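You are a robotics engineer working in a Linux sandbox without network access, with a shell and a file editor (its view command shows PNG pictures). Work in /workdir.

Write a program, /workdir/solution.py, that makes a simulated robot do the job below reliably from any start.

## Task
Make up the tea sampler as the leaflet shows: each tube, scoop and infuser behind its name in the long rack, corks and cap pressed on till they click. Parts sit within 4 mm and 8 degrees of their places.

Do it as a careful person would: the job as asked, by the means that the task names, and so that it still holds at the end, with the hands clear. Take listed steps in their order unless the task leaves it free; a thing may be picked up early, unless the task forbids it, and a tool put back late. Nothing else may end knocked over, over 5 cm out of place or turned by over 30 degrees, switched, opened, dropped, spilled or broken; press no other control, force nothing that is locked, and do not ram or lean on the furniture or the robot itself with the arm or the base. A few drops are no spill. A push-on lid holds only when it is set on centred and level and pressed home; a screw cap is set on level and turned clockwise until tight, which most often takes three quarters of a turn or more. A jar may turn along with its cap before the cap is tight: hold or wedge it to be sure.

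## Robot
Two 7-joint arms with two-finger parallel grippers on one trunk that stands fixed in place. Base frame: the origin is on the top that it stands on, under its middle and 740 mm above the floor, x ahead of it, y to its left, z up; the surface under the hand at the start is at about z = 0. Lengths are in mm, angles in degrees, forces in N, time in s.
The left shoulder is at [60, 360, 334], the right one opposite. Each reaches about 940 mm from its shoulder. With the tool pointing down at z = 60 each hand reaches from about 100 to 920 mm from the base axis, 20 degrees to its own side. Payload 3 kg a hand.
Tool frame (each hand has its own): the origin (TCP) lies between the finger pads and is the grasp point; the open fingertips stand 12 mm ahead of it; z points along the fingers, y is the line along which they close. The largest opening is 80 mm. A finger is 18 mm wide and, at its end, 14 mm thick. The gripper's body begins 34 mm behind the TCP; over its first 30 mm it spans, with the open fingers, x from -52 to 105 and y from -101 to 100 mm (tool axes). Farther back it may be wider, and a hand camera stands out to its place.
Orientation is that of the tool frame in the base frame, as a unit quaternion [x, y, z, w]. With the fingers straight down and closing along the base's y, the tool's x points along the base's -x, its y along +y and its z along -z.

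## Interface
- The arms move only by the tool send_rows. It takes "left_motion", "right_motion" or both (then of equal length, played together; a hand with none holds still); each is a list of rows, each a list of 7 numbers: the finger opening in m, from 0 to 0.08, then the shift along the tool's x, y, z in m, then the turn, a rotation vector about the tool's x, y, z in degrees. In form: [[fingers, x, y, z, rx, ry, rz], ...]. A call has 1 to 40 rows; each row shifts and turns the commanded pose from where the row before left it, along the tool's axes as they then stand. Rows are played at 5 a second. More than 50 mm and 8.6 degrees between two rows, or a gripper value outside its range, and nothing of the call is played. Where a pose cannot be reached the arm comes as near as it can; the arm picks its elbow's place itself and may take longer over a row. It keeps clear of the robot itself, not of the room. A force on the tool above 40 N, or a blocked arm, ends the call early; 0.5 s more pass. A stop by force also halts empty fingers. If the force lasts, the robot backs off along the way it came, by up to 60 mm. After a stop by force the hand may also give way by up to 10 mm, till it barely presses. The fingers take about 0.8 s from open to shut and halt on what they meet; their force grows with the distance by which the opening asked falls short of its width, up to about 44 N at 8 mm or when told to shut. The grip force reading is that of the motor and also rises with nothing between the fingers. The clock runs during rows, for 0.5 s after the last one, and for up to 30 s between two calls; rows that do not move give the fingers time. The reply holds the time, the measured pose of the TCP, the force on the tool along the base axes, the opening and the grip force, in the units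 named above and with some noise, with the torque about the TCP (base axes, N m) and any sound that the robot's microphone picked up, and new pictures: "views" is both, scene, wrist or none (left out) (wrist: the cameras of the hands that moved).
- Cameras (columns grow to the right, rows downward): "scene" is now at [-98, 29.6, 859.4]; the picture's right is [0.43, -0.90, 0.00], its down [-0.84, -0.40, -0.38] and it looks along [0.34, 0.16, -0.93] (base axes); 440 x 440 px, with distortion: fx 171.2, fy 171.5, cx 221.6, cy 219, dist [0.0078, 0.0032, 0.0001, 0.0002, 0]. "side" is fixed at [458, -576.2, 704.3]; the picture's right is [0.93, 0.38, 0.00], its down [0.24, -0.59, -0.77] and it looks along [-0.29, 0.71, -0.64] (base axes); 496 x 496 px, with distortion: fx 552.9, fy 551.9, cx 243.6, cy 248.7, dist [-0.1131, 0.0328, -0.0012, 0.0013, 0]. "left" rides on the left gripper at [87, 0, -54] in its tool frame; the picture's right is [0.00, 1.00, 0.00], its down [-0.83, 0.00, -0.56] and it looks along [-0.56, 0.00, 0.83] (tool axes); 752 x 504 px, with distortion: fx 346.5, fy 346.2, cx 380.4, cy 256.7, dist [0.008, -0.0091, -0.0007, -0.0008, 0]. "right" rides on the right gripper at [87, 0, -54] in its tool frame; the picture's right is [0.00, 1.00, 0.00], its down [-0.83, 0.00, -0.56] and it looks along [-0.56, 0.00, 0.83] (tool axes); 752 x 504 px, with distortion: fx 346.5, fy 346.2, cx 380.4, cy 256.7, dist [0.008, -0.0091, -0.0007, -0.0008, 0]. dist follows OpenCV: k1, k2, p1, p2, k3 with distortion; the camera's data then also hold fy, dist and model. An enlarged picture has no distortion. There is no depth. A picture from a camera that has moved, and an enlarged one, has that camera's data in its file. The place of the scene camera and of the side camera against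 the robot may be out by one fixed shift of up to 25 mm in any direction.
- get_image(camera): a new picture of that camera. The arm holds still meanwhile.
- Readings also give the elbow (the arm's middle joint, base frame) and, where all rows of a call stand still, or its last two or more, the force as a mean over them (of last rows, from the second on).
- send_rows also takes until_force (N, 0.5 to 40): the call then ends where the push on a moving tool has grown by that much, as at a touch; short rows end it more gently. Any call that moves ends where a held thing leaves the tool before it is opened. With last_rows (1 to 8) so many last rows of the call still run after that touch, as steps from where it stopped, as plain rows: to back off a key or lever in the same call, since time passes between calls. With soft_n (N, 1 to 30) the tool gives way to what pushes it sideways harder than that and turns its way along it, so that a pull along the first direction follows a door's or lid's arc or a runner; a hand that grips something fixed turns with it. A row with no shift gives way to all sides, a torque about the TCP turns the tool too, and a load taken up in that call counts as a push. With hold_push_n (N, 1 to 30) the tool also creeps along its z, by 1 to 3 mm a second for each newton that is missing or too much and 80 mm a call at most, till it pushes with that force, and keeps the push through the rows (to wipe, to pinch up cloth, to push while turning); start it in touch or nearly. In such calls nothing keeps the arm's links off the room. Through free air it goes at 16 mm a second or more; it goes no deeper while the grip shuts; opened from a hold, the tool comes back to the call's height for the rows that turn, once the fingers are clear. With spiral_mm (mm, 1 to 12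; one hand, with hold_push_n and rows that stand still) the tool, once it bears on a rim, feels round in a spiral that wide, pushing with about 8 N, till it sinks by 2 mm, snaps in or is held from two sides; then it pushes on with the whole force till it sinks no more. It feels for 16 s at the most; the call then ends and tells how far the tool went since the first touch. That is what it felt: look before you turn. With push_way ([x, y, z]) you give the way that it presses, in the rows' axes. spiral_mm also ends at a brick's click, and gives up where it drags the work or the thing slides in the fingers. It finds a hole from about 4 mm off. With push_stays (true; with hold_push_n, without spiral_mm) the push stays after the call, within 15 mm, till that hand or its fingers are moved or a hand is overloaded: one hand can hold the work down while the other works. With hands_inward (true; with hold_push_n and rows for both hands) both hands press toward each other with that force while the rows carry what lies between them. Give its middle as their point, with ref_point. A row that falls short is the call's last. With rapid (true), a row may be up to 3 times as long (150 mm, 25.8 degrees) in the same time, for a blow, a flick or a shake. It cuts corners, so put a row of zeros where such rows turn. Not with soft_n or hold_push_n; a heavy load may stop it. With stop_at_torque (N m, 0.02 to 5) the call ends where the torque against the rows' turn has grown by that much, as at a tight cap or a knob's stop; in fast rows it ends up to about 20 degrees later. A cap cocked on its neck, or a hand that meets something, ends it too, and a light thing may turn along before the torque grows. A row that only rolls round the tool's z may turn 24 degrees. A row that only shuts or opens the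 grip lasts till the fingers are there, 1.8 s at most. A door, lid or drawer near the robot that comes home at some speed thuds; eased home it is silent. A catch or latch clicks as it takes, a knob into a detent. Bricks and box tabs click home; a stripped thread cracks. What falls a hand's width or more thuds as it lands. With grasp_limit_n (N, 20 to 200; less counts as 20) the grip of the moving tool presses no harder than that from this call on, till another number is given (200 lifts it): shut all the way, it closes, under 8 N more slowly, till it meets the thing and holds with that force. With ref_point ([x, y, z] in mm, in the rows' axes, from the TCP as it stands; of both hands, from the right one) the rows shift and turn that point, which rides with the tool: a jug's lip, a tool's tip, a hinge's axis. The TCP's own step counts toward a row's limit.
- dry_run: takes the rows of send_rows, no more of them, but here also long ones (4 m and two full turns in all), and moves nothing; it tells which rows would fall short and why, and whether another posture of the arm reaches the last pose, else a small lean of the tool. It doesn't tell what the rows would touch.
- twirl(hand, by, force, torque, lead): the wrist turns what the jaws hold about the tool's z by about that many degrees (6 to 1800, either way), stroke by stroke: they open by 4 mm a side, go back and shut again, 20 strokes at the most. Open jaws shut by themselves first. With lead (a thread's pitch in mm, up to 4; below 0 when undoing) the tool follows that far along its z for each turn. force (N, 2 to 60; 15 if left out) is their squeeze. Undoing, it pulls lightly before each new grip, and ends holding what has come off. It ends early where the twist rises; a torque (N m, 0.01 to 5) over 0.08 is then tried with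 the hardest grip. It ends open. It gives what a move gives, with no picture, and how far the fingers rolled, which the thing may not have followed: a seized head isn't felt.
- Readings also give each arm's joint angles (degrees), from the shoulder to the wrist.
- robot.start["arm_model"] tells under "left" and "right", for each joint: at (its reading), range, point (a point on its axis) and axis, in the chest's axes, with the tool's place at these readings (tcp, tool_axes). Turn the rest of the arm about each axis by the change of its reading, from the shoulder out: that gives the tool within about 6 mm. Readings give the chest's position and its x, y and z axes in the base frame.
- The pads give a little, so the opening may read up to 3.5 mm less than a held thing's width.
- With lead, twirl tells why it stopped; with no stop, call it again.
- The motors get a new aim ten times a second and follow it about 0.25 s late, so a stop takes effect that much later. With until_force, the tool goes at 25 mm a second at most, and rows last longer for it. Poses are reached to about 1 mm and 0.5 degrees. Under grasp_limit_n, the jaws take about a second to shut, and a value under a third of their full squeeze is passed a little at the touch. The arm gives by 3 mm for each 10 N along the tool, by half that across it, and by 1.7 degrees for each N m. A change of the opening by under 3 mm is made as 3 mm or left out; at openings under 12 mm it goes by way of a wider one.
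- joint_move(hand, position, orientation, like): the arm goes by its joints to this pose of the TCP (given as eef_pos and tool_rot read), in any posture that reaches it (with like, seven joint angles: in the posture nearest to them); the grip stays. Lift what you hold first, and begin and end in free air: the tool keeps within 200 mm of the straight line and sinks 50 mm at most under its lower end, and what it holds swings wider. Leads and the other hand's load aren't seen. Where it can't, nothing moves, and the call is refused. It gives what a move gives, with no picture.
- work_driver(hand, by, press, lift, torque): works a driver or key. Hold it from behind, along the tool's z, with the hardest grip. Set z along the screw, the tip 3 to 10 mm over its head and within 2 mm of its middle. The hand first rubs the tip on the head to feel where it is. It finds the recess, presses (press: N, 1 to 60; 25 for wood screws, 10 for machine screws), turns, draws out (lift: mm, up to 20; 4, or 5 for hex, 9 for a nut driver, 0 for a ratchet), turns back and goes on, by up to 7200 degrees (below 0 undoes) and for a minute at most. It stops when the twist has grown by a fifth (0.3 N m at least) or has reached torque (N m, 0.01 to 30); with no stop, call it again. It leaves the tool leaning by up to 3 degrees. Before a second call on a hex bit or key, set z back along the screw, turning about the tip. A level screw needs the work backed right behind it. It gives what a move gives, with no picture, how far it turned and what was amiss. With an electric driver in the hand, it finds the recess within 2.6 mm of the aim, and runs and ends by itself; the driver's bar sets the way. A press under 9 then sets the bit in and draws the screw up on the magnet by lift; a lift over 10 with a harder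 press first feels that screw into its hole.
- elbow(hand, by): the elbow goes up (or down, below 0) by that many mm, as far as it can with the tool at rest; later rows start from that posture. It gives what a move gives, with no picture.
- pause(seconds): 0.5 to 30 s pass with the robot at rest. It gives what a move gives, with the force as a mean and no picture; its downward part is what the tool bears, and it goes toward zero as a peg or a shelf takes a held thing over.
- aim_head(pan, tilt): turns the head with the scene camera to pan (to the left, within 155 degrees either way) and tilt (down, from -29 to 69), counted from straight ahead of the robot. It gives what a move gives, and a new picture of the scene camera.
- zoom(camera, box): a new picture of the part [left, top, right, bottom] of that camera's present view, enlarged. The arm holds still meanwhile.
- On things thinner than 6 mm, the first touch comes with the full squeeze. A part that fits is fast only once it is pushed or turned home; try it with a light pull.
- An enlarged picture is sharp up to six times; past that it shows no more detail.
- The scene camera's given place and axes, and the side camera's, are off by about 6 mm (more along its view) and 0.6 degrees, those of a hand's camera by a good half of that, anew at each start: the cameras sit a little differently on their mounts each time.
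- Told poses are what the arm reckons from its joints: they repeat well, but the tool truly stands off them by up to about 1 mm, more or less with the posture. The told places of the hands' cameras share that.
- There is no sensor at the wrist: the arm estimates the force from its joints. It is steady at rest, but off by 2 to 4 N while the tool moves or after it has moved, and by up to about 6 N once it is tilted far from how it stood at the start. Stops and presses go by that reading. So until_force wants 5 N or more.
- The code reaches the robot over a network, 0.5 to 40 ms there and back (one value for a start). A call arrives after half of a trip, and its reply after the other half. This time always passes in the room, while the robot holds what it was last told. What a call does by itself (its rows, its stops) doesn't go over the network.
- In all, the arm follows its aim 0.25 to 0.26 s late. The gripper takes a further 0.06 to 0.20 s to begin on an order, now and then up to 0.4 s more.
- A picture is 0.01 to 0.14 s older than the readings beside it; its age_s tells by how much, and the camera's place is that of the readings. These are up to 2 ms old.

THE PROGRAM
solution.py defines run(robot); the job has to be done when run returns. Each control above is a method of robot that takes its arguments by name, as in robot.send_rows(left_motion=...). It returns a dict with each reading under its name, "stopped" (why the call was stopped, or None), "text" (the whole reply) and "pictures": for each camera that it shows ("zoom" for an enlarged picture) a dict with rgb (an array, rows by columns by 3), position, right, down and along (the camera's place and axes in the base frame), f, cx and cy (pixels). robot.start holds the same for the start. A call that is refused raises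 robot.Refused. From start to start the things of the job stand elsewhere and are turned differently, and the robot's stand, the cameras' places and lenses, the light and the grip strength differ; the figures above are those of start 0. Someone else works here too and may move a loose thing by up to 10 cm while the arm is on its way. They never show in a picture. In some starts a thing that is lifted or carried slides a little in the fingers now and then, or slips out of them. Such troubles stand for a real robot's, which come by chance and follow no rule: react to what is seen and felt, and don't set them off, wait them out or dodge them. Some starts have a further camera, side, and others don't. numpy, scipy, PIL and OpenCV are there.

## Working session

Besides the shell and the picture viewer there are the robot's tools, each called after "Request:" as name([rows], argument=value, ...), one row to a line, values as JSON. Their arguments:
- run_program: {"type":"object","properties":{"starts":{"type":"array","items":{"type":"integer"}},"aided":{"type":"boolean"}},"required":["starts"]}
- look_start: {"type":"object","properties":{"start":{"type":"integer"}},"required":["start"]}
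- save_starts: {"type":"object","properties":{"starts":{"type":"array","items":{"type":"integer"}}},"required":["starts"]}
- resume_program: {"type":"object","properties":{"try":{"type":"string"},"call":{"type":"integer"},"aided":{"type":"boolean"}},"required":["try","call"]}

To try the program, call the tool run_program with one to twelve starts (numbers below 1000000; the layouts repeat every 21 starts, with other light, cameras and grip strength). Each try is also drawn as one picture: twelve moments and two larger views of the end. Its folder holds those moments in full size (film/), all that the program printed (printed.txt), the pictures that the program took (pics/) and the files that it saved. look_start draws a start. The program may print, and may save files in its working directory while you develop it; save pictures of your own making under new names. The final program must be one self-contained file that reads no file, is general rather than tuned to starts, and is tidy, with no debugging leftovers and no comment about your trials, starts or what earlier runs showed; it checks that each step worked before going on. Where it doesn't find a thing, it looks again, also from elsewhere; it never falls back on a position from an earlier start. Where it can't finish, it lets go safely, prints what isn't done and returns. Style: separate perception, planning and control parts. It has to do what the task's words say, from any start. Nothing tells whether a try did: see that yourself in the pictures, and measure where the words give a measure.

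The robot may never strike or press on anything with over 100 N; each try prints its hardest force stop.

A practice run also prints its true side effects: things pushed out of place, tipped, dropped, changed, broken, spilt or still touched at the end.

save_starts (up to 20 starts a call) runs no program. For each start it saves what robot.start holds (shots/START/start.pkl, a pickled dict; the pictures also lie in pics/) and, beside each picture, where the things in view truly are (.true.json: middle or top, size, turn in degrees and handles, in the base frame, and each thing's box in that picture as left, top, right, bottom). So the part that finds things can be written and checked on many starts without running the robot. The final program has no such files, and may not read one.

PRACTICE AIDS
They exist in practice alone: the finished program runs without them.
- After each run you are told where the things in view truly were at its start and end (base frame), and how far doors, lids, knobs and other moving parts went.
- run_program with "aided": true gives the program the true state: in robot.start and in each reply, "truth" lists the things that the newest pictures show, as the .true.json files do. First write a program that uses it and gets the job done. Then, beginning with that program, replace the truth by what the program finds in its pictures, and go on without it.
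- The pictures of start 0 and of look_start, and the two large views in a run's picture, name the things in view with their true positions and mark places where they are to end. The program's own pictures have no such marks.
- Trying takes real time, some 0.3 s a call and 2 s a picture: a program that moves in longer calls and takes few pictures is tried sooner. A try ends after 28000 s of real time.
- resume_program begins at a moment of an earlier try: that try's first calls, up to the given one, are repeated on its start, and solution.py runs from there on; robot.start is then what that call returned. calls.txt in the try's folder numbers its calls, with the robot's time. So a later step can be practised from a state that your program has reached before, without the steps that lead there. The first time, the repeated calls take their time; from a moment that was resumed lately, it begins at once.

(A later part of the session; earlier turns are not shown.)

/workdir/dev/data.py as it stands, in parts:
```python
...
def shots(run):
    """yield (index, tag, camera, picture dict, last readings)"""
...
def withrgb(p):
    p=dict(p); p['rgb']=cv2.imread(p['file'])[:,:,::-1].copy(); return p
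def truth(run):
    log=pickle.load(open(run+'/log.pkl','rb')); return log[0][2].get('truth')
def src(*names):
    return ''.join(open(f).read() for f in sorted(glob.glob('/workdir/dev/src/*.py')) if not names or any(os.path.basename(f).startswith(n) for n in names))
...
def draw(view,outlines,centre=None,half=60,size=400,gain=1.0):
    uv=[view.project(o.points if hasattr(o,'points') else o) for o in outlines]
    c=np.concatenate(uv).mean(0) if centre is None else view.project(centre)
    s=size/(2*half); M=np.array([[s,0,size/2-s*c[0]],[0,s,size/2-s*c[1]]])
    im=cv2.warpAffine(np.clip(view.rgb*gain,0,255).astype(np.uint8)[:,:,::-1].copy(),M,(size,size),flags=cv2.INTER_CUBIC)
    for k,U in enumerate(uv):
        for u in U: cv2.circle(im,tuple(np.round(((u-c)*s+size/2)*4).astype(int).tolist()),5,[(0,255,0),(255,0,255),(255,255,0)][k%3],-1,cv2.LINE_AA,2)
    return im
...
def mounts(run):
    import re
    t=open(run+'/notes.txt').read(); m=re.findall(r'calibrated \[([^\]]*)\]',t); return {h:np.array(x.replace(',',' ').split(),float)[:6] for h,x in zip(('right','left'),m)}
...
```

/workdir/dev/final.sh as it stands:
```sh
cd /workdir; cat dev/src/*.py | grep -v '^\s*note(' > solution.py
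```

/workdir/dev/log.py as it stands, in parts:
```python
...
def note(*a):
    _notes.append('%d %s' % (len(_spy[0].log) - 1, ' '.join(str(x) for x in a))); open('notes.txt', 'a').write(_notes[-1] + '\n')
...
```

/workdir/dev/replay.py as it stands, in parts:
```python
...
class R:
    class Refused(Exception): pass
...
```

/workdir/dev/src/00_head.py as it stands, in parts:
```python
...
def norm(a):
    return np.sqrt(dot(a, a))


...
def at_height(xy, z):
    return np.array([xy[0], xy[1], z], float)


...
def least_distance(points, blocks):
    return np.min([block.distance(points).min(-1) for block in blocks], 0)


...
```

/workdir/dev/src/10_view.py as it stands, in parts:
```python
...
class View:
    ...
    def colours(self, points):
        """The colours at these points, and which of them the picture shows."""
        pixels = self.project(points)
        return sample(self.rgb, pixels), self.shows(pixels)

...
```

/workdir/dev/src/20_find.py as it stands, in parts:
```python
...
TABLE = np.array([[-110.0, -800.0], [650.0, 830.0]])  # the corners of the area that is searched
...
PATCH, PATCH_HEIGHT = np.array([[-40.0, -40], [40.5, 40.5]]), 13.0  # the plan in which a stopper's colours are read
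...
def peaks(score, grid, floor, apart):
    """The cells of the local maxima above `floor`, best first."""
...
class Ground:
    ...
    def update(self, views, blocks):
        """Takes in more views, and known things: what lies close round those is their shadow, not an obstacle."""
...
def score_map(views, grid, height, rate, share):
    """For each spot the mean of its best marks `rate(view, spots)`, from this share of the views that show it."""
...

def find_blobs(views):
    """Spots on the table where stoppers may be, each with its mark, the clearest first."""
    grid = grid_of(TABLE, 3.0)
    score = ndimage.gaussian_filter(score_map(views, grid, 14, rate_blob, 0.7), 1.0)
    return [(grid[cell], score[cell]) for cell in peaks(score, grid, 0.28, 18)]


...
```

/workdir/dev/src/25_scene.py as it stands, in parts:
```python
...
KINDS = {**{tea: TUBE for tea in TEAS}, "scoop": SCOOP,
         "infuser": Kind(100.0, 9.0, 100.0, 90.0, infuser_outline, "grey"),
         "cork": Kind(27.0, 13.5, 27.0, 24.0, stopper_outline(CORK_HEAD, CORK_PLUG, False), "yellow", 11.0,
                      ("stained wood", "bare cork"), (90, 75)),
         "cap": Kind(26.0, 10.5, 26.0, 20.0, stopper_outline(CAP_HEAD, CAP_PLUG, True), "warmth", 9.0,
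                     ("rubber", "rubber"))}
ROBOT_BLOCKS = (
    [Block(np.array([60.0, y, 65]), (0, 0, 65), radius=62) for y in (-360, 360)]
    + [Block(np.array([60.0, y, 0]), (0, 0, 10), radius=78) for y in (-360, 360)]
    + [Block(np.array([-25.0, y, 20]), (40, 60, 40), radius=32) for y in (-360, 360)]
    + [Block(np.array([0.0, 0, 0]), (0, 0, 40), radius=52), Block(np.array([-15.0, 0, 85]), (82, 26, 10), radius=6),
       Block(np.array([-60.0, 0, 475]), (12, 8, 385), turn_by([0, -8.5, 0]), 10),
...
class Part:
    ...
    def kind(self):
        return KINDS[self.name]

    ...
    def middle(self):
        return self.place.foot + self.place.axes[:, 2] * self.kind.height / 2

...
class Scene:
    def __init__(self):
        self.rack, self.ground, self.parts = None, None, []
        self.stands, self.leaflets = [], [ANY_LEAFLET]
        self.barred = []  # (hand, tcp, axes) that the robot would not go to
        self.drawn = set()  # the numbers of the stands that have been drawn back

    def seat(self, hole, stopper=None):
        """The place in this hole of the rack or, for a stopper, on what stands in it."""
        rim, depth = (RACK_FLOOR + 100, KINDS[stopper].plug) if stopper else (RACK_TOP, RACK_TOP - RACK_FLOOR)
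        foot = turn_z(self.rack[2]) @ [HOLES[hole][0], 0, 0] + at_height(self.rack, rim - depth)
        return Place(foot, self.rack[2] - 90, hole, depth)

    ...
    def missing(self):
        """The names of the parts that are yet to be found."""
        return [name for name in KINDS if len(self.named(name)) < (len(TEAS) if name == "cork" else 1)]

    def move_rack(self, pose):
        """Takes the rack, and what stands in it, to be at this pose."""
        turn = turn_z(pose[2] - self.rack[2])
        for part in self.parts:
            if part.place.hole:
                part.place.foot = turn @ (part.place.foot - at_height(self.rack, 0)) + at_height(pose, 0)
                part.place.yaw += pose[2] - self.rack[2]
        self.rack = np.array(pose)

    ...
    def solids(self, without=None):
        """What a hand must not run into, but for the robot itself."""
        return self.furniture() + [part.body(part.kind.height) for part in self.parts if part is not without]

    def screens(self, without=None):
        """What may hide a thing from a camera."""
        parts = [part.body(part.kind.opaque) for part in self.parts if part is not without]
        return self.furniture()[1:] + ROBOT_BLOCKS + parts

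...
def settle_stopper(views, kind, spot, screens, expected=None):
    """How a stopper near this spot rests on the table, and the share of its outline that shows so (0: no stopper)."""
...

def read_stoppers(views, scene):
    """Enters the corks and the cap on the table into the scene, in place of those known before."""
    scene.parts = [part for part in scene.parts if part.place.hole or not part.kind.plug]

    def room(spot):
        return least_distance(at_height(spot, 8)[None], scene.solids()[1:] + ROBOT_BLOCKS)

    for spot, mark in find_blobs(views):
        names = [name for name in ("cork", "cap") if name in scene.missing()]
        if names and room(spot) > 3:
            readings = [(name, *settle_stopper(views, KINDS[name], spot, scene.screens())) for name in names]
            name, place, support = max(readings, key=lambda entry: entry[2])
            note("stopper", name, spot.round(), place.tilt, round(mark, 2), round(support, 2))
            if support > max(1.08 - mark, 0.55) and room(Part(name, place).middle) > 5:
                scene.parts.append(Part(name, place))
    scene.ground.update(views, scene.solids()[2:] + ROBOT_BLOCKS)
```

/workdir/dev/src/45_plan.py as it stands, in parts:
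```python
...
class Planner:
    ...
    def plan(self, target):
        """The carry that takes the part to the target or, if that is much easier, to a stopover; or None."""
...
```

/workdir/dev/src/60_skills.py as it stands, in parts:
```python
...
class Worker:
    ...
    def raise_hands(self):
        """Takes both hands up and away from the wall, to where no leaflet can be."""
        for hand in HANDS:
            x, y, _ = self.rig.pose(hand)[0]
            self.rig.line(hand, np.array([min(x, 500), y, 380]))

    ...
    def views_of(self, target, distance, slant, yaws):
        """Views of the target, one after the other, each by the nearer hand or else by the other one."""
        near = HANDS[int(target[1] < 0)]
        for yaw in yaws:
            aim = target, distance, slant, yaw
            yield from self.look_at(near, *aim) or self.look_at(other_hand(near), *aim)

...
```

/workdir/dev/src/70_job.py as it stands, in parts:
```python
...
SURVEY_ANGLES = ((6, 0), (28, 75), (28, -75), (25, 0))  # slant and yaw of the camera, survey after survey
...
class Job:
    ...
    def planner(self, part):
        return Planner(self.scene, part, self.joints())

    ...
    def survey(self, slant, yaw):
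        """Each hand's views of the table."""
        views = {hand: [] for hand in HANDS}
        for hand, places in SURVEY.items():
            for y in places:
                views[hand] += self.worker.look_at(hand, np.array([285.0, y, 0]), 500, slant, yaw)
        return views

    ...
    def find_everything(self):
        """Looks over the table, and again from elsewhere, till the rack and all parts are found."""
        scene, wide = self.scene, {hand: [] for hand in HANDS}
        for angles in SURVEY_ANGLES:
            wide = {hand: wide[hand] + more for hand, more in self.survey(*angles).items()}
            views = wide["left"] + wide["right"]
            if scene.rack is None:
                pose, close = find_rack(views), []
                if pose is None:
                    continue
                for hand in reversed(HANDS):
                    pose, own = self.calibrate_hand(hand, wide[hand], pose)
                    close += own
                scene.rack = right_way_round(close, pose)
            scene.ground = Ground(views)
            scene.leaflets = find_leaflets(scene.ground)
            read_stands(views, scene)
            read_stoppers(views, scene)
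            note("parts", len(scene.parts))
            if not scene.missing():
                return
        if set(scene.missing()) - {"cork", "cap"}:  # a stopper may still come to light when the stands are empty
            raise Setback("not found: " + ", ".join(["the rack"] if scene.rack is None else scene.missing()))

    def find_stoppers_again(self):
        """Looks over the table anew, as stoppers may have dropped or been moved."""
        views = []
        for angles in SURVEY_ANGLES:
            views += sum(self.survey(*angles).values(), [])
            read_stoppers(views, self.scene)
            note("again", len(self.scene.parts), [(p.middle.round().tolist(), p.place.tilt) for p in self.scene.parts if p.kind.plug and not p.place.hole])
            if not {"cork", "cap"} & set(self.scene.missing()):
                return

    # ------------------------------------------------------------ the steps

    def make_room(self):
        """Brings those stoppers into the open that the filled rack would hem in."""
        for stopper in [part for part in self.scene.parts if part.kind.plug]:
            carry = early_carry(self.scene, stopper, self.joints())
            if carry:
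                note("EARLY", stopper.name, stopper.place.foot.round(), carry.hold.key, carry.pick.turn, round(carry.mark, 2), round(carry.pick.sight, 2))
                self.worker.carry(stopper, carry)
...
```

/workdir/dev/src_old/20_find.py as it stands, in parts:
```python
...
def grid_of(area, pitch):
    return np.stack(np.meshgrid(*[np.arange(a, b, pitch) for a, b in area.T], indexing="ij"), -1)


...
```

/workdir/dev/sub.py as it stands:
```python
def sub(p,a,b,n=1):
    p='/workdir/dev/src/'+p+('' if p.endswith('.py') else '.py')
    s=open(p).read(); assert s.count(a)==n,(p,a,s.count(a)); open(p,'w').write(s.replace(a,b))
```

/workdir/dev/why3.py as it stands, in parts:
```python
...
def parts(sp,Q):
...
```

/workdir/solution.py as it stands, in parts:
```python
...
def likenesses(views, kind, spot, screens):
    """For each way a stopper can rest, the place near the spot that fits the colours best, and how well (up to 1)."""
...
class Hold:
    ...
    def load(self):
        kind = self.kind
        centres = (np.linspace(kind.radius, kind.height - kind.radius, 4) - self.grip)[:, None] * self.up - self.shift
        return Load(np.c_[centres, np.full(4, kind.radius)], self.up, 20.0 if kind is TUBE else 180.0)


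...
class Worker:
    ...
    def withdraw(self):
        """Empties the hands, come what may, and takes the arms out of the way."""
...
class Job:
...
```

```bash
cd /workdir; cat > /tmp/t219.py <<'E'
import sys,time; sys.path.insert(0,'dev')
from data import *
G={}; exec(src(),G); G['note']=lambda *a:None
run='runs/034_start219'
S=shots(run); M=mounts(run)
pt=np.array([328.,397,14])
import re
vs=[]
for i,t,c,p,r in S:
    if 312<i<700 and c in M:
        d=np.linalg.norm(np.array(p['position'])-pt)
        if d<330:
            v=G['View'](withrgb(p),np.array(r[c+'_eef_pos']),r[c+'_width'],M[c]); v.index=i
            if v.colours(pt[None])[1][0]: vs.append(v); print(i,c,round(d),np.round(v.position-pt))
rack=[x for x in truth(run) if 'rack' in x['name']][0]; print(rack)
K=G['KINDS']['cork']
for v in vs:
    pl,s=G['settle_stopper']([v],K,pt,[])
    print(v.index,pl.tilt,pl.foot.round(),round(s,2),round(max(l for _,l in G['likenesses']([v],K,pt,[])),2))
ims=[draw(v,[pt[None]],pt,70,300) for v in vs[:10]]
while len(ims)%5: ims.append(ims[0]*0)
cv2.imwrite('/tmp/crop.png',np.vstack([np.hstack(ims[i:i+5]) for i in range(0,len(ims),5)]))
E
python /tmp/t219.py; sed -n 60,125p dev/src/15_shapes.py
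```

```text
407 right 274 [ -58. -172.  204.]
421 right 319 [  51. -231.  214.]
424 right 263 [  50. -231.  115.]
435 right 306 [ -57. -197.  227.]
477 right 324 [ -34. -230.  225.]
{'name': 'sampler rack', 'centre': [269.0, 232.0, 21.0], 'size': [376.0, 90.0, 42.0], 'yaw': -88.0, 'tilt': 0, 'foot_top_z': [0.0, 42.0]}
                         flanks(eye, BAND_RADIUS, BAND_LOW + 1.5, BAND_HIGH - 1.5, 6)])


def silhouette(eye, profile, centre, count=48):
    """The edge of a dark, convex, turned body as seen from `eye`, at even angles about a point inside it."""
    depth = norm(eye - centre)
    sight = (eye - centre) / depth
    aside = np.cross(sight, UP) + [0, 1e-9, 0]
    plane = np.array([aside, np.cross(sight, aside)]) / norm(aside)
    body = np.concatenate([ring(radius, z, 48) for radius, z in profile]) - centre
    flat = body @ plane.T * (depth / (depth - body @ sight))[:, None]
    rays, normals = ring(1, 0, count)[:, :2], ring(1, 0, 180)[:, :2]
    lengths = (flat @ normals.T).max(0) / np.maximum(rays @ normals.T, 1e-6)
    out = normals[lengths.argmin(1)] @ plane
    return Outline(centre + lengths.min(1)[:, None] * rays @ plane, np.cross(sight, out), out)


def stopper_outline(head, plug, dark_plug):
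    """The outline of a stopper's dark head and of what shows of its plug, in the stopper's frame."""
    def outline(eye):
        centre = 17.0 * UP
        wide, narrow = silhouette(eye, head, centre), silhouette(eye, plug, centre)
        beyond = norm(narrow.points - centre) > norm(wide.points - centre)
        wide.points[beyond], wide.along[beyond], wide.lighter[beyond] = (
            narrow.points[beyond], narrow.along[beyond], narrow.lighter[beyond] * dark_plug)
        return wide
    return outline


def looks_in(eye, height):
    """Whether the eye is high enough to see into an opening at this height."""
    return eye[2] - height > 0.4 * norm(eye[:2])


def scoop_outline(eye):
    """The edge of the scoop's dark hollow, in the scoop's frame: its mouth faces x. It shows only from above."""
    out = ring(1.0, 0, 48)
    points = 11.35 * out
    points[:, 2] = np.minimum(118.3 - 2.5 * points[:, 0], 108.0)
    along = np.roll(points, -1, 0) - np.roll(points, 1, 0)
    return Outline(points, along / norm(along)[:, None], out * looks_in(eye, 108))


def infuser_outline(eye):
    """The edge of the infuser's dark bore, in the infuser's frame."""
    rim = Outline.circle(100 * UP, 7.5)
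    return replace(rim, lighter=rim.lighter * looks_in(eye, 100))


def seen_from(view, shape, position, axes):
    """The outline `shape(eye)` of a thing with this pose."""
    return shape((view.position - position) @ axes).placed(position, axes)


def calibrate(views, rack_pose):
    """How a hand's camera sits on its mount, from the open fingers' pads and several views of the empty rack.

    The fit's values are the mount, the rack's pose, and small shifts for what the arm reckons amiss.
    """
    pads, holes = pad_outline(), holes_outline(TEAS, 12)
    fingers = copy.copy(views[0])
    fingers.channels = {"grey": np.median([view.channel("grey") for view in views], 0).astype(np.float32)}
    fingers.free = np.ones_like(fingers.free)
    on_fingers = Outline.join([pads] * 3).placed(fingers.tcp, fingers.tool_axes)

    def pads_only(values, view):Traceback (most recent call last):
  File "/tmp/t219.py", line 18, in <module>
    pl,s=G['settle_stopper']([v],K,pt,[])
         ~~~~~~~~~~~~~~~~~~~^^^^^^^^^^^^^
  File "<string>", line 974, in settle_stopper
  File "<string>", line 959, in likenesses
  File "<string>", line 226, in in_sight
  File "<string>", line 101, in least_distance
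    return _wrapreduction(a, np.minimum, 'min', axis, None, out,
                          keepdims=keepdims, initial=initial, where=where)
    return ufunc.reduce(obj, axis, dtype, out, **passkwargs)
           ~~~~~~~~~~~~^^^^^^^^^^^^^^^^^^^^^^^^^^^^^^^^^^^^^
ValueError: zero-size array to reduction operation minimum which has no identity
```

```bash
cd /workdir; cp -r dev/src dev/src_bak14; cat dev/sub.py; python - <<'E'
import sys; sys.path.insert(0,'dev')
from sub import sub
s=open('dev/src/25_scene.py').read()
a=s.index('def read_stoppers(')
s=s[:a]+'''def room_at(scene, spot):
    """How far this spot on the table is from all that is known to stand there."""
    return least_distance(at_height(spot, 8)[None], scene.solids()[1:] + ROBOT_BLOCKS)


def read_stopper(views, scene, spot, needed):
    """The share of a missing stopper's outline that shows near this spot. Enters it into the scene if that will do."""
    readings = [(name, *settle_stopper(views, KINDS[name], spot, scene.screens())) for name in scene.missing_stoppers()]
    name, place, support = max(readings, key=lambda entry: entry[2])
    note("stopper", name, spot.round(), place.tilt, round(needed, 2), round(support, 2))
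    if support > needed and room_at(scene, Part(name, place).middle) > 5:
        scene.parts.append(Part(name, place))
    return support


def read_stoppers(views, scene):
    """Enters the corks and the cap on the table into the scene, in place of those known before.

    Gives the spots that stay in doubt, the likeliest first.
    """
    scene.parts, doubts = [part for part in scene.parts if part.place.hole or not part.kind.plug], []
    for spot, mark in find_blobs(views):
        if scene.missing_stoppers() and room_at(scene, spot) > 3:
            doubts.append((spot, mark + read_stopper(views, scene, spot, max(1.08 - mark, 0.55))))
    scene.take_in(views)
    return [spot for spot, _ in sorted(doubts, key=lambda doubt: -doubt[1]) if room_at(scene, spot) > 3]


'''
open('dev/src/25_scene.py','w').write(s)
sub('25_scene.py','''    def move_rack(self, pose):''','''    def missing_stoppers(self):
        return [name for name in self.missing() if KINDS[name].plug]

    def take_in(self, views):
        """Brings the plan of the bare table up to date."""
        self.ground.update(views, self.solids()[2:] + ROBOT_BLOCKS)

    def move_rack(self, pose):''')
sub('20_find.py','peaks(score, grid, 0.28, 18)','peaks(score, grid, 0.22, 18)')
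sub('70_job.py','''        if set(scene.missing()) - {"cork", "cap"}:  # a stopper''','''        if scene.missing() != scene.missing_stoppers():  # a stopper''')
s=open('dev/src/70_job.py').read()
a=s.index('    def find_stoppers_again('); b=s.index('    # ------------------------------------------------------------ the steps')
s=s[:a]+'''    def inspect(self, spot):
        """Looks closely whether a missing stopper is at this spot."""
        views = list(self.worker.views_of(at_height(spot, PATCH_HEIGHT), 280, 15, (0, 70, -70)))
        if views:
            read_stopper(views, self.scene, spot, 0.65)
            self.scene.take_in(views)

    def find_stoppers_again(self):
        """Looks over the table anew, as stoppers may have dropped or been moved, and closely where it is in doubt."""
        scene, views, inspected = self.scene, [], []
        for angles in SURVEY_ANGLES:
            views += sum(self.survey(*angles).values(), [])
            doubts = [spot for spot in read_stoppers(views, scene) if all(norm(spot - old) > 12 for old in inspected)]
            note("again", len(self.scene.parts), [(p.middle.round().tolist(), p.place.tilt) for p in self.scene.parts if p.kind.plug and not p.place.hole])
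            for spot in doubts[:3]:
                if scene.missing_stoppers():
                    self.inspect(spot)
                    inspected.append(spot)
            if not scene.missing_stoppers():
                return

'''+s[b:]
open('dev/src/70_job.py','w').write(s)
E
cat dev/build.sh dev/log.py
```

```text
def sub(p,a,b,n=1):
    p='/workdir/dev/src/'+p+('' if p.endswith('.py') else '.py')
    s=open(p).read(); assert s.count(a)==n,(p,a,s.count(a)); open(p,'w').write(s.replace(a,b))
#!/bin/bash
cd /workdir && cat dev/src/*.py dev/log.py > solution.py && python3 -m pyflakes solution.py 2>/dev/null; python3 -c "import ast;ast.parse(open('/workdir/solution.py').read())"


# ---- development logging
import pickle as _pk, time as _tm, os as _os
class _Spy:
    def __init__(s, robot):
        s._r = robot; s.Refused = robot.Refused; s.start = robot.start; s.log = []
        s._keep('start', {}, robot.start)
    def _keep(s, name, k, r):
        d = {a: b for a, b in r.items() if a != 'pictures'}
        d['pics'] = {c: {a: b for a, b in p.items() if a != 'rgb'} for c, p in r.get('pictures', {}).items()}
        s.log.append((name, k, d, getattr(s, 'tag', None)))
    def __getattr__(s, name):
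        if name.startswith('_') or name == 'tag': raise AttributeError(name)
        f = getattr(s._r, name)
        def call(**k):
            try: r = f(**k)
            except s.Refused as e:
                note('REFUSED', name, e); s.log.append((name, k, {'refused': str(e), 'pics': {}}, None)); raise
            s._keep(name, k, r)
            if r.get('stopped') and 'as was asked' not in r['stopped']: note('STOPPED', name, r['stopped'][:120])
            if r.get('heard') and r['heard'] != 'snap': note('HEARD', r['heard'])
            if 'out of reach' in r['text'] or 'fall short' in r['text']: note('SHORT', [l[:200] for l in r['text'].split('\n') if 'short' in l])
            if name == 'joint_move' and np.abs(np.array(r[k['hand'] + '_joint angles']) - k['like']).max() > 15: note('POSTURE', np.round(k['like']), np.round(r[k['hand'] + '_joint angles']))
            return r
        return call
_notes = []; _spy = []
def note(*a):
    _notes.append('%d %s' % (len(_spy[0].log) - 1, ' '.join(str(x) for x in a))); open('notes.txt', 'a').write(_notes[-1] + '\n')
_run = run
def run(robot):
    np.set_printoptions(suppress=True, linewidth=200); spy = _Spy(robot); _spy[:] = [spy]; t = _tm.time(); c = _tm.process_time()
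    try: _run(spy)
    finally:
        _pk.dump(spy.log, open('log.pkl', 'wb')); note('real', round(_tm.time() - t), 'cpu', round(_tm.process_time() - c))
```

```bash
cd /workdir; python - <<'E'
import sys; sys.path.insert(0,'dev')
from sub import sub
sub('70_job.py','''            for spot in doubts[:3]:
                if scene.missing_stoppers():
                    self.inspect(spot)
                    inspected.append(spot)
''','''            inspected += [spot for spot in doubts[:3] if scene.missing_stoppers() and not self.inspect(spot)]
''')
sub('70_job.py','''        """Looks closely whether a missing stopper is at this spot."""''','''        """Looks closely whether a missing stopper is at this spot. True if one is found."""''')
sub('70_job.py','''            self.scene.take_in(views)
''','''            self.scene.take_in(views)
        return room_at(self.scene, spot) <= 3
''')
E
grep -n "^31[0-3] " runs/034_start219/calls.txt; grep -n " 523.5 " runs/034_start219/calls.txt; ls dev; tail -c 1500 dev/drop4.py
```

```text
310:310 520.6 s send_rows
311:311 521.9 s send_rows
312:312 523.5 s send_rows
313:313 525.7 s joint_move
312:312 523.5 s send_rows
an1.py
an10.py
an11.py
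an12.py
an13.py
an14.py
an15.py
an16.py
an17.py
an18.py
an19.py
an2.py
an20.py
an21.py
an22.py
an23.py
an24.py
an25.py
an26.py
an27.py
an28.py
an29.py
an3.py
an30.py
an31.py
an32.py
an33.py
an34.py
an35.py
an36.py
an37.py
an38.py
an39.py
an4.py
an40.py
an41.py
an42.py
an43.py
an44.py
an45.py
an46.py
an47.py
an48.py
an49.py
an5.py
an50.py
an51.py
an52.py
an53.py
an54.py
an55.py
an56.py
an57.py
an58.py
an59.py
an6.py
an60.py
an61.py
an62.py
an63.py
an64.py
an65.py
an66.py
an67.py
an68.py
an69.py
an7.py
an70.py
an71.py
an72.py
an73.py
an8.py
an80.py
an9.py
att.pkl
base.py
build.sh
calib_dev.py
calls.py
collect.py
crop.py
ctx.py
data.py
drop.py
drop2.py
drop3.py
drop4.py
drop_sc.pkl
dropdata.py
ev2.py
ev3.py
ev4.py
ev_reach.py
final.sh
final_v1.py
finger_dev.py
flip.py
joint_dev.py
kin.py
layouts.py
lint.py
log.py
m1.pkl
m13.pkl
mont.py
plan_test.py
prep.py
probe2.py
probe3.py
probe4.py
probes.pkl
probes2.pkl
probes3.pkl
replay.py
sc21.pkl
sc22.pkl
sc23.pkl
sc24.pkl
sc25.pkl
sc26.pkl
sc27.pkl
sc28.pkl
sc29.pkl
sc30.pkl
sc31.pkl
sc32.pkl
sc33.pkl
sc34.pkl
sc35.pkl
sc36.pkl
sc37.pkl
sc38.pkl
sc39.pkl
sc40.pkl
sc41.pkl
sd21.pkl
sd22.pkl
sd23.pkl
sd24.pkl
sd25.pkl
sd26.pkl
sd27.pkl
sd28.pkl
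sd29.pkl
sd30.pkl
sd31.pkl
sd32.pkl
sd33.pkl
sd34.pkl
sd35.pkl
sd36.pkl
sd37.pkl
sd38.pkl
sd39.pkl
sd40.pkl
sd41.pkl
show.py
slips.py
src
src_bak10
src_bak11
src_bak12
src_bak13
src_bak14
src_bak9
src_old
sub.py
surv_test.py
synth.py
t1.py
t2.py
t_base.py
top.py
util.py
why.py
why2.py
why3.py
why4.py
why5.py
why6.py
why7.py
why8.py


# tubes, one cork, tools; each tool is made to lean once, and the scoop is dropped once just after lifting
STEPS = STEPS[:9] + STEPS[-3:-1]
Job.make_room = lambda self: None
_grip, _st = Worker.grip, {}
def _grip2(self, part, hold, stance):
    _grip(self, part, hold, stance); g, h = self.rig, hold.hand
    if part.name not in TOOLS or part.place.hole: return
    n = _st[part.name] = _st.get(part.name, 0) + 1
    rng = _st.setdefault('rng', np.random.default_rng(int(abs(g.robot.start['pictures']['left']['cx']) * 1000)))
    tcp, axes = g.aim[h]
    if n == 1:
        a = rng.uniform(0, 360); R = turn_by(turn_z(a) @ [0, 8.0, 0]); piv = part.place.foot + 10 * UP
        g.line(h, piv + R @ (tcp - piv), R @ axes, step=4); g.line(h, opening=hold.opening + 12, rest=3); note('LEANED', part.name, round(a)); raise Setback('test lean')
    if n == 2:
        s = rng.uniform(15, 32); g.line(h, tcp + s * UP); g.line(h, opening=hold.opening, rest=3); note('DROPPED', round(s)); raise Setback('test drop')
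    if n == 3 and part.name == 'scoop':
        s = rng.uniform(8, 22); w = g.width(h)
        g.line(h, opening=hold.opening, rest=3); g.line(h, tcp + s * UP); g.line(h, opening=0.0, rest=2); note('SLID', round(s), w, g.width(h))
Worker.grip = _grip2
```

```bash
cd /workdir; cat > dev/resume.py <<'E'


# ---- resume: the first calls are served from an earlier try's log
import sys as _sys; _sys.path.insert(0, '/workdir/dev')
import data as _data
class _Replay:
    def __init__(s, robot, run, n):
        s._r, s._n, s._i, s.Refused = robot, n, 0, robot.Refused
        s._log = _pk.load(open(run + '/log.pkl', 'rb')); s._pics = {}
        for i, t, c, p, r in _data.shots(run): s._pics.setdefault(i, {})[c] = p
        s.start = s._reply()
    def _reply(s):
        r = dict(s._log[s._i][2]); r['pictures'] = {c: _data.withrgb(p) for c, p in s._pics.get(s._i, {}).items()}; return r
    def __getattr__(s, name):
        def call(**k):
            s._i += 1
            if s._i > s._n: return getattr(s._r, name)(**k)
            assert s._log[s._i][0] == name, ('diverged', s._i, name)
            if 'refused' in s._log[s._i][2]: raise s.Refused()
            return s._reply()
        return call
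_run2 = run
def run(robot): _run2(_Replay(robot, '/workdir/runs/' + RESUME[0], RESUME[1]))
E
cat > dev/falsedoubts.py <<'E'


# ---- after the job: how do the false doubts score in close views?
_report = Job.report
def _report2(self):
    _report(self); scene = self.scene
    scene.missing_stoppers = lambda: ['cork', 'cap']
    views = sum(self.survey(*SURVEY_ANGLES[0]).values(), [])
    for spot in read_stoppers(views, scene)[:7]:
        close = list(self.worker.views_of(at_height(spot, PATCH_HEIGHT), 280, 15, (0, 70, -70)))
        if close: note('FALSE', spot.round(), len(close), [(round(settle_stopper(close, KINDS[n], spot, scene.screens())[1], 2), round(max(l for _, l in likenesses(close, KINDS[n], spot, scene.screens())), 2)) for n in ('cork', 'cap')])
    self.worker.withdraw()
Job.report = _report2
E
sh dev/build.sh; (echo; echo "RESUME = ('034_start219', 312)"; cat dev/resume.py dev/falsedoubts.py) >> solution.py
```

```text
(no output)
```

Request:
resume_program(try="034_start219", call=312, aided=true)

```text
start 219: the program ran to its end; ended at 3678 s after 1552 calls; force stops 0; side effects: none; picture: runs/035_start219/film.png
truly, at the start (base frame, mm): sampler rack middle [269.0, 232.0, 21.0], turned -88.0 degrees; mint tube middle [264.0, -98.0, 56.0], turned -111.0 degrees; rose tube middle [153.0, 516.0, 56.0], turned -77.0 degrees; chamomile tube middle [336.0, -150.0, 56.0], turned -87.0 degrees; lavender tube middle [150.0, 632.0, 56.0], turned -103.0 degrees; marigold tube middle [268.0, -155.0, 56.0], turned -63.0 degrees; cornflower tube middle [218.0, 634.0, 56.0], turned -79.0 degrees; rosehip tube middle [152.0, 574.0, 56.0], turned -92.0 degrees; cinnamon tube middle [260.0, -40.0, 56.0], turned -102.0 degrees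; tea scoop middle [220.0, 576.0, 60.0], turned -89.0 degrees; stick infuser middle [332.0, -93.0, 56.0], turned -86.0 degrees; cork stopper middle [422.0, 240.0, 14.0], turned 86.0 degrees; cork stopper middle [416.0, 436.0, 14.0], turned -143.0 degrees; cork stopper middle [149.0, 228.0, 14.0], turned -90.0 degrees; cork stopper middle [147.0, 164.0, 14.0], turned -31.0 degrees; cork stopper middle [45.0, 78.0, 14.0], turned 134.0 degrees
truly, at the end (base frame, mm): sampler rack middle [269.0, 232.0, 21.0], turned -88.0 degrees; mint tube middle [264.0, 357.0, 62.0], turned -169.0 degrees; rose tube middle [266.0, 321.0, 62.0], turned -152.0 degrees; chamomile tube middle [267.0, 286.0, 62.0], turned -19.0 degrees; lavender tube middle [268.0, 250.0, 62.0], turned 152.0 degrees; marigold tube middle [270.0, 214.0, 62.0], turned -135.0 degrees; cornflower tube middle [271.0, 178.0, 62.0], turned 178.0 degrees; rosehip tube middle [273.0, 141.0, 62.0], turned 117.0 degrees; cinnamon tube middle [275.0, 106.0, 62.0], turned -85.0 degrees; tea scoop middle [220.0, 576.0, 60.0], turned -89.0 degrees; stick infuser middle [332.0, -93.0, 56.0], turned -86.0 degrees; cork stopper middle [267.0, 286.0, 114.0], turned 118.0 degrees; cork stopper middle [264.0, 357.0, 114.0], turned -36.0 degrees; cork stopper middle [266.0, 321.0, 114.0], turned -84.0 degrees; cork stopper middle [268.0, 250.0, 114.0], turned -44.0 degrees; cork stopper middle [271.0, 178.0, 114.0], turned 38.0 degrees
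Trying again at 524 s: stopped in row 5 (right hand): the held thing left the tool; the commanded pose is now the measured one
Trying again at 1320 s: no cork found that can be brought to its place
Trying again at 1853 s: no cork found that can be brought to its place
Trying again at 2356 s: no cork found that can be brought to its place
Trying again at 2941 s: no cork found that can be brought to its place
Trying again at 3455 s: no cork found that can be brought to its place
Stopped: the cork is not where it was
Not done: cork to the cinnamon hole; scoop to the scoop hole; infuser to the infuser hole; cap to the infuser hole
```

```bash
cd /workdir; tail -1 runs/035_start219/notes.txt; grep -v "route" runs/035_start219/notes.txt | grep "32[0-9]\. *39\|33[0-9]\. *39\|FALSE\|SETBACK\|CARRY cork.*cinn\|DRAG" | cut -c1-170 | head -70
```

```text
1864 real 5888 cpu 1660
312 SETBACK ('cork', 'rose') stopped in row 5 (right hand): the held thing left the tool; the commanded pose is now the measured one
329 stopper cork [328. 394.] 180 0.73 0.57
356 stopper cork [328. 394.] 180 0.65 0.58
396 stopper cork [328. 391.] 180 0.79 0.68
439 stopper cork [328. 394.] 180 0.76 0.64
485 stopper cork [328. 394.] 180 0.77 0.64
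758 SETBACK ('cork', 'cinnamon') no cork found that can be brought to its place
775 stopper cork [328. 394.] 180 0.75 0.54
807 stopper cork [328. 394.] 180 0.65 0.61
823 stopper cork [328. 394.] 180 0.77 0.67
903 stopper cork [328. 394.] 180 0.75 0.66
978 stopper cork [328. 394.] 180 0.76 0.66
1011 SETBACK ('cork', 'cinnamon') no cork found that can be brought to its place
1026 stopper cork [328. 394.] 180 0.75 0.6
1082 stopper cork [328. 391.] 180 0.78 0.66
1094 stopper cork [328. 391.] 180 0.65 0.5
1137 stopper cork [328. 394.] 180 0.75 0.64
1203 stopper cork [328. 394.] 180 0.76 0.63
1252 SETBACK ('cork', 'cinnamon') no cork found that can be brought to its place
1269 stopper cork [328. 394.] 180 0.74 0.45
1333 stopper cork [328. 394.] 180 0.77 0.62
1343 stopper cork [328. 394.] 180 0.65 0.55
1414 stopper cork [328. 394.] 180 0.76 0.6
1478 stopper cork [328. 394.] 180 0.79 0.6
1522 SETBACK ('cork', 'cinnamon') no cork found that can be brought to its place
1539 stopper cork [328. 394.] 180 0.75 0.48
1598 stopper cork [328. 397.] 180 0.78 0.6
1610 stopper cork [328. 397.] 180 0.65 0.5
1671 stopper cork [328. 397.] 180 0.76 0.59
1738 stopper cork [328. 394.] 180 0.78 0.59
1754 SETBACK ('cork', 'cinnamon') no cork found that can be brought to its place
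1769 CARRY cork [ 235. -466.   10.] to cinnamon ('right', 40, True, (0, 0)) 0.0 -66.0 0.51 1.0 1.0
1775 SETBACK ('cork', 'cinnamon') the cork is not where it was
1794 stopper cork [328. 394.] 180 0.75 0.47
1809 FALSE [ 229. -488.] 3 [(np.float64(0.42), np.float64(0.54)), (0.0, np.float64(-0.04))]
1830 FALSE [ 232. -260.] 3 [(np.float64(0.38), np.float64(0.59)), (0.0, np.float64(0.0))]
1841 FALSE [328. 394.] 3 [(np.float64(0.52), np.float64(0.46)), (np.float64(0.21), np.float64(0.25))]
1853 FALSE [ 310. -251.] 3 [(0.0, np.float64(0.19)), (0.0, np.float64(0.0))]
1862 FALSE [184. 706.] 3 [(0.0, np.float64(0.09)), (0.0, np.float64(-0.08))]
```

```bash
cd /workdir; rm -rf dev/src_bak15; mv dev/src dev/src_bak15; cp -r dev/src_bak14 dev/src; python - <<'E'
import sys; sys.path.insert(0,'dev')
from sub import sub
sub('20_find.py','''def find_blobs(views):
    """Spots on the table where stoppers may be, each with its mark, the clearest first."""
    grid = grid_of(TABLE, 3.0)
    score = ndimage.gaussian_filter(score_map(views, grid, 14, rate_blob, 0.7), 1.0)
    return [(grid[cell], score[cell]) for cell in peaks(score, grid, 0.28, 18)]
''','''def find_blobs(views):
    """A plan of the table, marks on it for where stoppers may be, and the cells of their peaks, the clearest first."""
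    grid = grid_of(TABLE, 3.0)
    marks = ndimage.gaussian_filter(score_map(views, grid, 14, rate_blob, 0.7), 1.0)
    return grid, marks, peaks(marks, grid, 0.28, 18)
''')
sub('25_scene.py','''        self.drawn = set()  # the numbers of the stands that have been drawn back
''','''        self.drawn = set()  # the numbers of the stands that have been drawn back
        self.first_marks = None  # the marks for blobs on the table as it was first seen
''')
s=open('dev/src/25_scene.py').read()
a=s.index('    for spot, mark in find_blobs(views):')
s=s[:a]+'''    def read(spot, needed):
        names = [name for name in ("cork", "cap") if name in scene.missing()]
        if names and room(spot) > 3:
            readings = [(name, *settle_stopper(views, KINDS[name], spot, scene.screens())) for name in names]
            name, place, support = max(readings, key=lambda entry: entry[2])
            note("stopper", name, spot.round(), place.tilt, round(needed, 2), round(support, 2))
            if support > needed and room(Part(name, place).middle) > 5:
                scene.parts.append(Part(name, place))

    grid, marks, cells = find_blobs(views)
    if scene.first_marks is None:
        scene.first_marks = ndimage.maximum_filter(marks, 5)
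    for cell in cells:
        read(grid[cell], max(1.08 - marks[cell], 0.55))
    for cell in cells:  # less of an outline will do where the table was bare before, as a stopper may lie half hidden
        if marks[cell] - scene.first_marks[cell] > 0.2:
            read(grid[cell], 0.5)
    scene.ground.update(views, scene.solids()[2:] + ROBOT_BLOCKS)


'''
open('dev/src/25_scene.py','w').write(s)
E
cat > /tmp/t219b.py <<'E'
import sys,time; sys.path.insert(0,'dev')
from data import *
G={}; exec(src(),G); G['note']=lambda *a:None
run='runs/034_start219'; N=700
log=pickle.load(open(run+'/log.pkl','rb')); pics={}
for i,t,c,p,r in shots(run): pics.setdefault(i,{})[c]=p
class Done(Exception): pass
class R:
    class Refused(Exception): pass
    i=0
    def reply(s):
        r=dict(log[s.i][2]); r['pictures']={c:withrgb(p) for c,p in pics.get(s.i,{}).items()}; return r
    def __getattr__(s,name):
        def call(**k):
            s.i+=1
            assert log[s.i][0]==name
            if 'refused' in log[s.i][2]: raise s.Refused()
            return s.reply()
        return call
r=R(); r.start=r.reply(); job=G['Job'](r); t0=time.time()
job.worker.raise_hands(); job.find_everything(); sc=job.scene; print('found',time.time()-t0,flush=True)
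for p in sc.parts:
    if p.name in G['TEAS']: p.place=sc.seat(p.name)
sc.parts.append(G['Part']('cork',sc.seat('mint','cork')))
M=mounts(run); V=[(i,c,p,rr) for i,t,c,p,rr in shots(run) if 312<i<=347 and c in M]
vs=[G['View'](withrgb(p),np.array(rr[c+'_eef_pos']),rr[c+'_width'],M[c]) for i,c,p,rr in V]
G['note']=lambda *a: print('  ',*a) if a[4]==0.5 else None
for n in (6,12):
    G['read_stoppers'](vs[:n],sc); print(n,sc.missing(),time.time()-t0,flush=True)
grid,marks,cells=G['find_blobs'](vs)
print([(grid[c].tolist(),round(marks[c]-sc.first_marks[c],2)) for c in cells if marks[c]-sc.first_marks[c]>0.08])
G['note']=lambda *a:None
for p in sc.parts:
    if p.place.tilt:
        print(p.name,p.place)
        for k in range(3):
            c=job.planner(p).plan(sc.seat('cinnamon','cork')); print(c and (c.hold.key,round(c.mark,2),c.target),time.time()-t0,flush=True)
            if not c or c.target.hole: break
            p.place=c.target
E
timeout 240 python /tmp/t219b.py
```

```text
found 16.099583864212036
   stopper cork [274. 445.] 0 0.5 0.0
   stopper cork [328. 397.] 180 0.5 0.43
6 ['cork'] 34.59775900840759
   stopper cork [274. 445.] 0 0.5 0.0
   stopper cork [328. 394.] 180 0.5 0.59
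12 [] 69.42796015739441
[([274.0, 445.0], np.float64(0.27)), ([439.0, -497.0], np.float64(0.11)), ([328.0, 394.0], np.float64(0.25)), ([508.0, -596.0], np.float64(0.14))]
cork Place(foot=array([326.48764545, 394.71056062,  27.        ]), yaw=np.float64(0.0044757375967384005), hole=None, depth=0.0, tilt=180)
(('left', 135, True, (0, 0)), np.float64(0.57), Place(foot=array([ 483.5, -180. ,   13.5]), yaw=180, hole=None, depth=0.0, tilt=90)) 73.62509393692017
(('left', 75, True, (0, 0)), np.float64(0.57), Place(foot=array([274.00688945, 105.64507174, 101.        ]), yaw=np.float64(-177.75968316268506), hole='cinnamon', depth=11.0, tilt=0)) 74.74335956573486
```

```bash
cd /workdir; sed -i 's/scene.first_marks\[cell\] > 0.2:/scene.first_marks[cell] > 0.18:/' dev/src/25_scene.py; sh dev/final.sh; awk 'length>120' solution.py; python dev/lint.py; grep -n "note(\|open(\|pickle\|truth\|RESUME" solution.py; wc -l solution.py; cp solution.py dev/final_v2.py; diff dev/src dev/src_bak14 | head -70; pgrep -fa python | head
```

```text
2396 solution.py
diff dev/src/20_find.py dev/src_bak14/20_find.py
202c202
<     """A plan of the table, marks on it for where stoppers may be, and the cells of their peaks, the clearest first."""
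---
>     """Spots on the table where stoppers may be, each with its mark, the clearest first."""
204,205c204,205
<     marks = ndimage.gaussian_filter(score_map(views, grid, 14, rate_blob, 0.7), 1.0)
<     return grid, marks, peaks(marks, grid, 0.28, 18)
---
>     score = ndimage.gaussian_filter(score_map(views, grid, 14, rate_blob, 0.7), 1.0)
>     return [(grid[cell], score[cell]) for cell in peaks(score, grid, 0.28, 18)]
diff dev/src/25_scene.py dev/src_bak14/25_scene.py
102d101
<         self.first_marks = None  # the marks for blobs on the table as it was first seen
296c295
<     def read(spot, needed):
---
>     for spot, mark in find_blobs(views):
301,302c300,301
<             note("stopper", name, spot.round(), place.tilt, round(needed, 2), round(support, 2))
<             if support > needed and room(Part(name, place).middle) > 5:
---
>             note("stopper", name, spot.round(), place.tilt, round(mark, 2), round(support, 2))
>             if support > max(1.08 - mark, 0.55) and room(Part(name, place).middle) > 5:
304,312d302
< 
<     grid, marks, cells = find_blobs(views)
<     if scene.first_marks is None:
<         scene.first_marks = ndimage.maximum_filter(marks, 5)
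<     for cell in cells:
<         read(grid[cell], max(1.08 - marks[cell], 0.55))
<     for cell in cells:  # less of an outline will do where the table was bare before, as a stopper may lie half hidden
<         if marks[cell] - scene.first_marks[cell] > 0.18:
<             read(grid[cell], 0.5)
```

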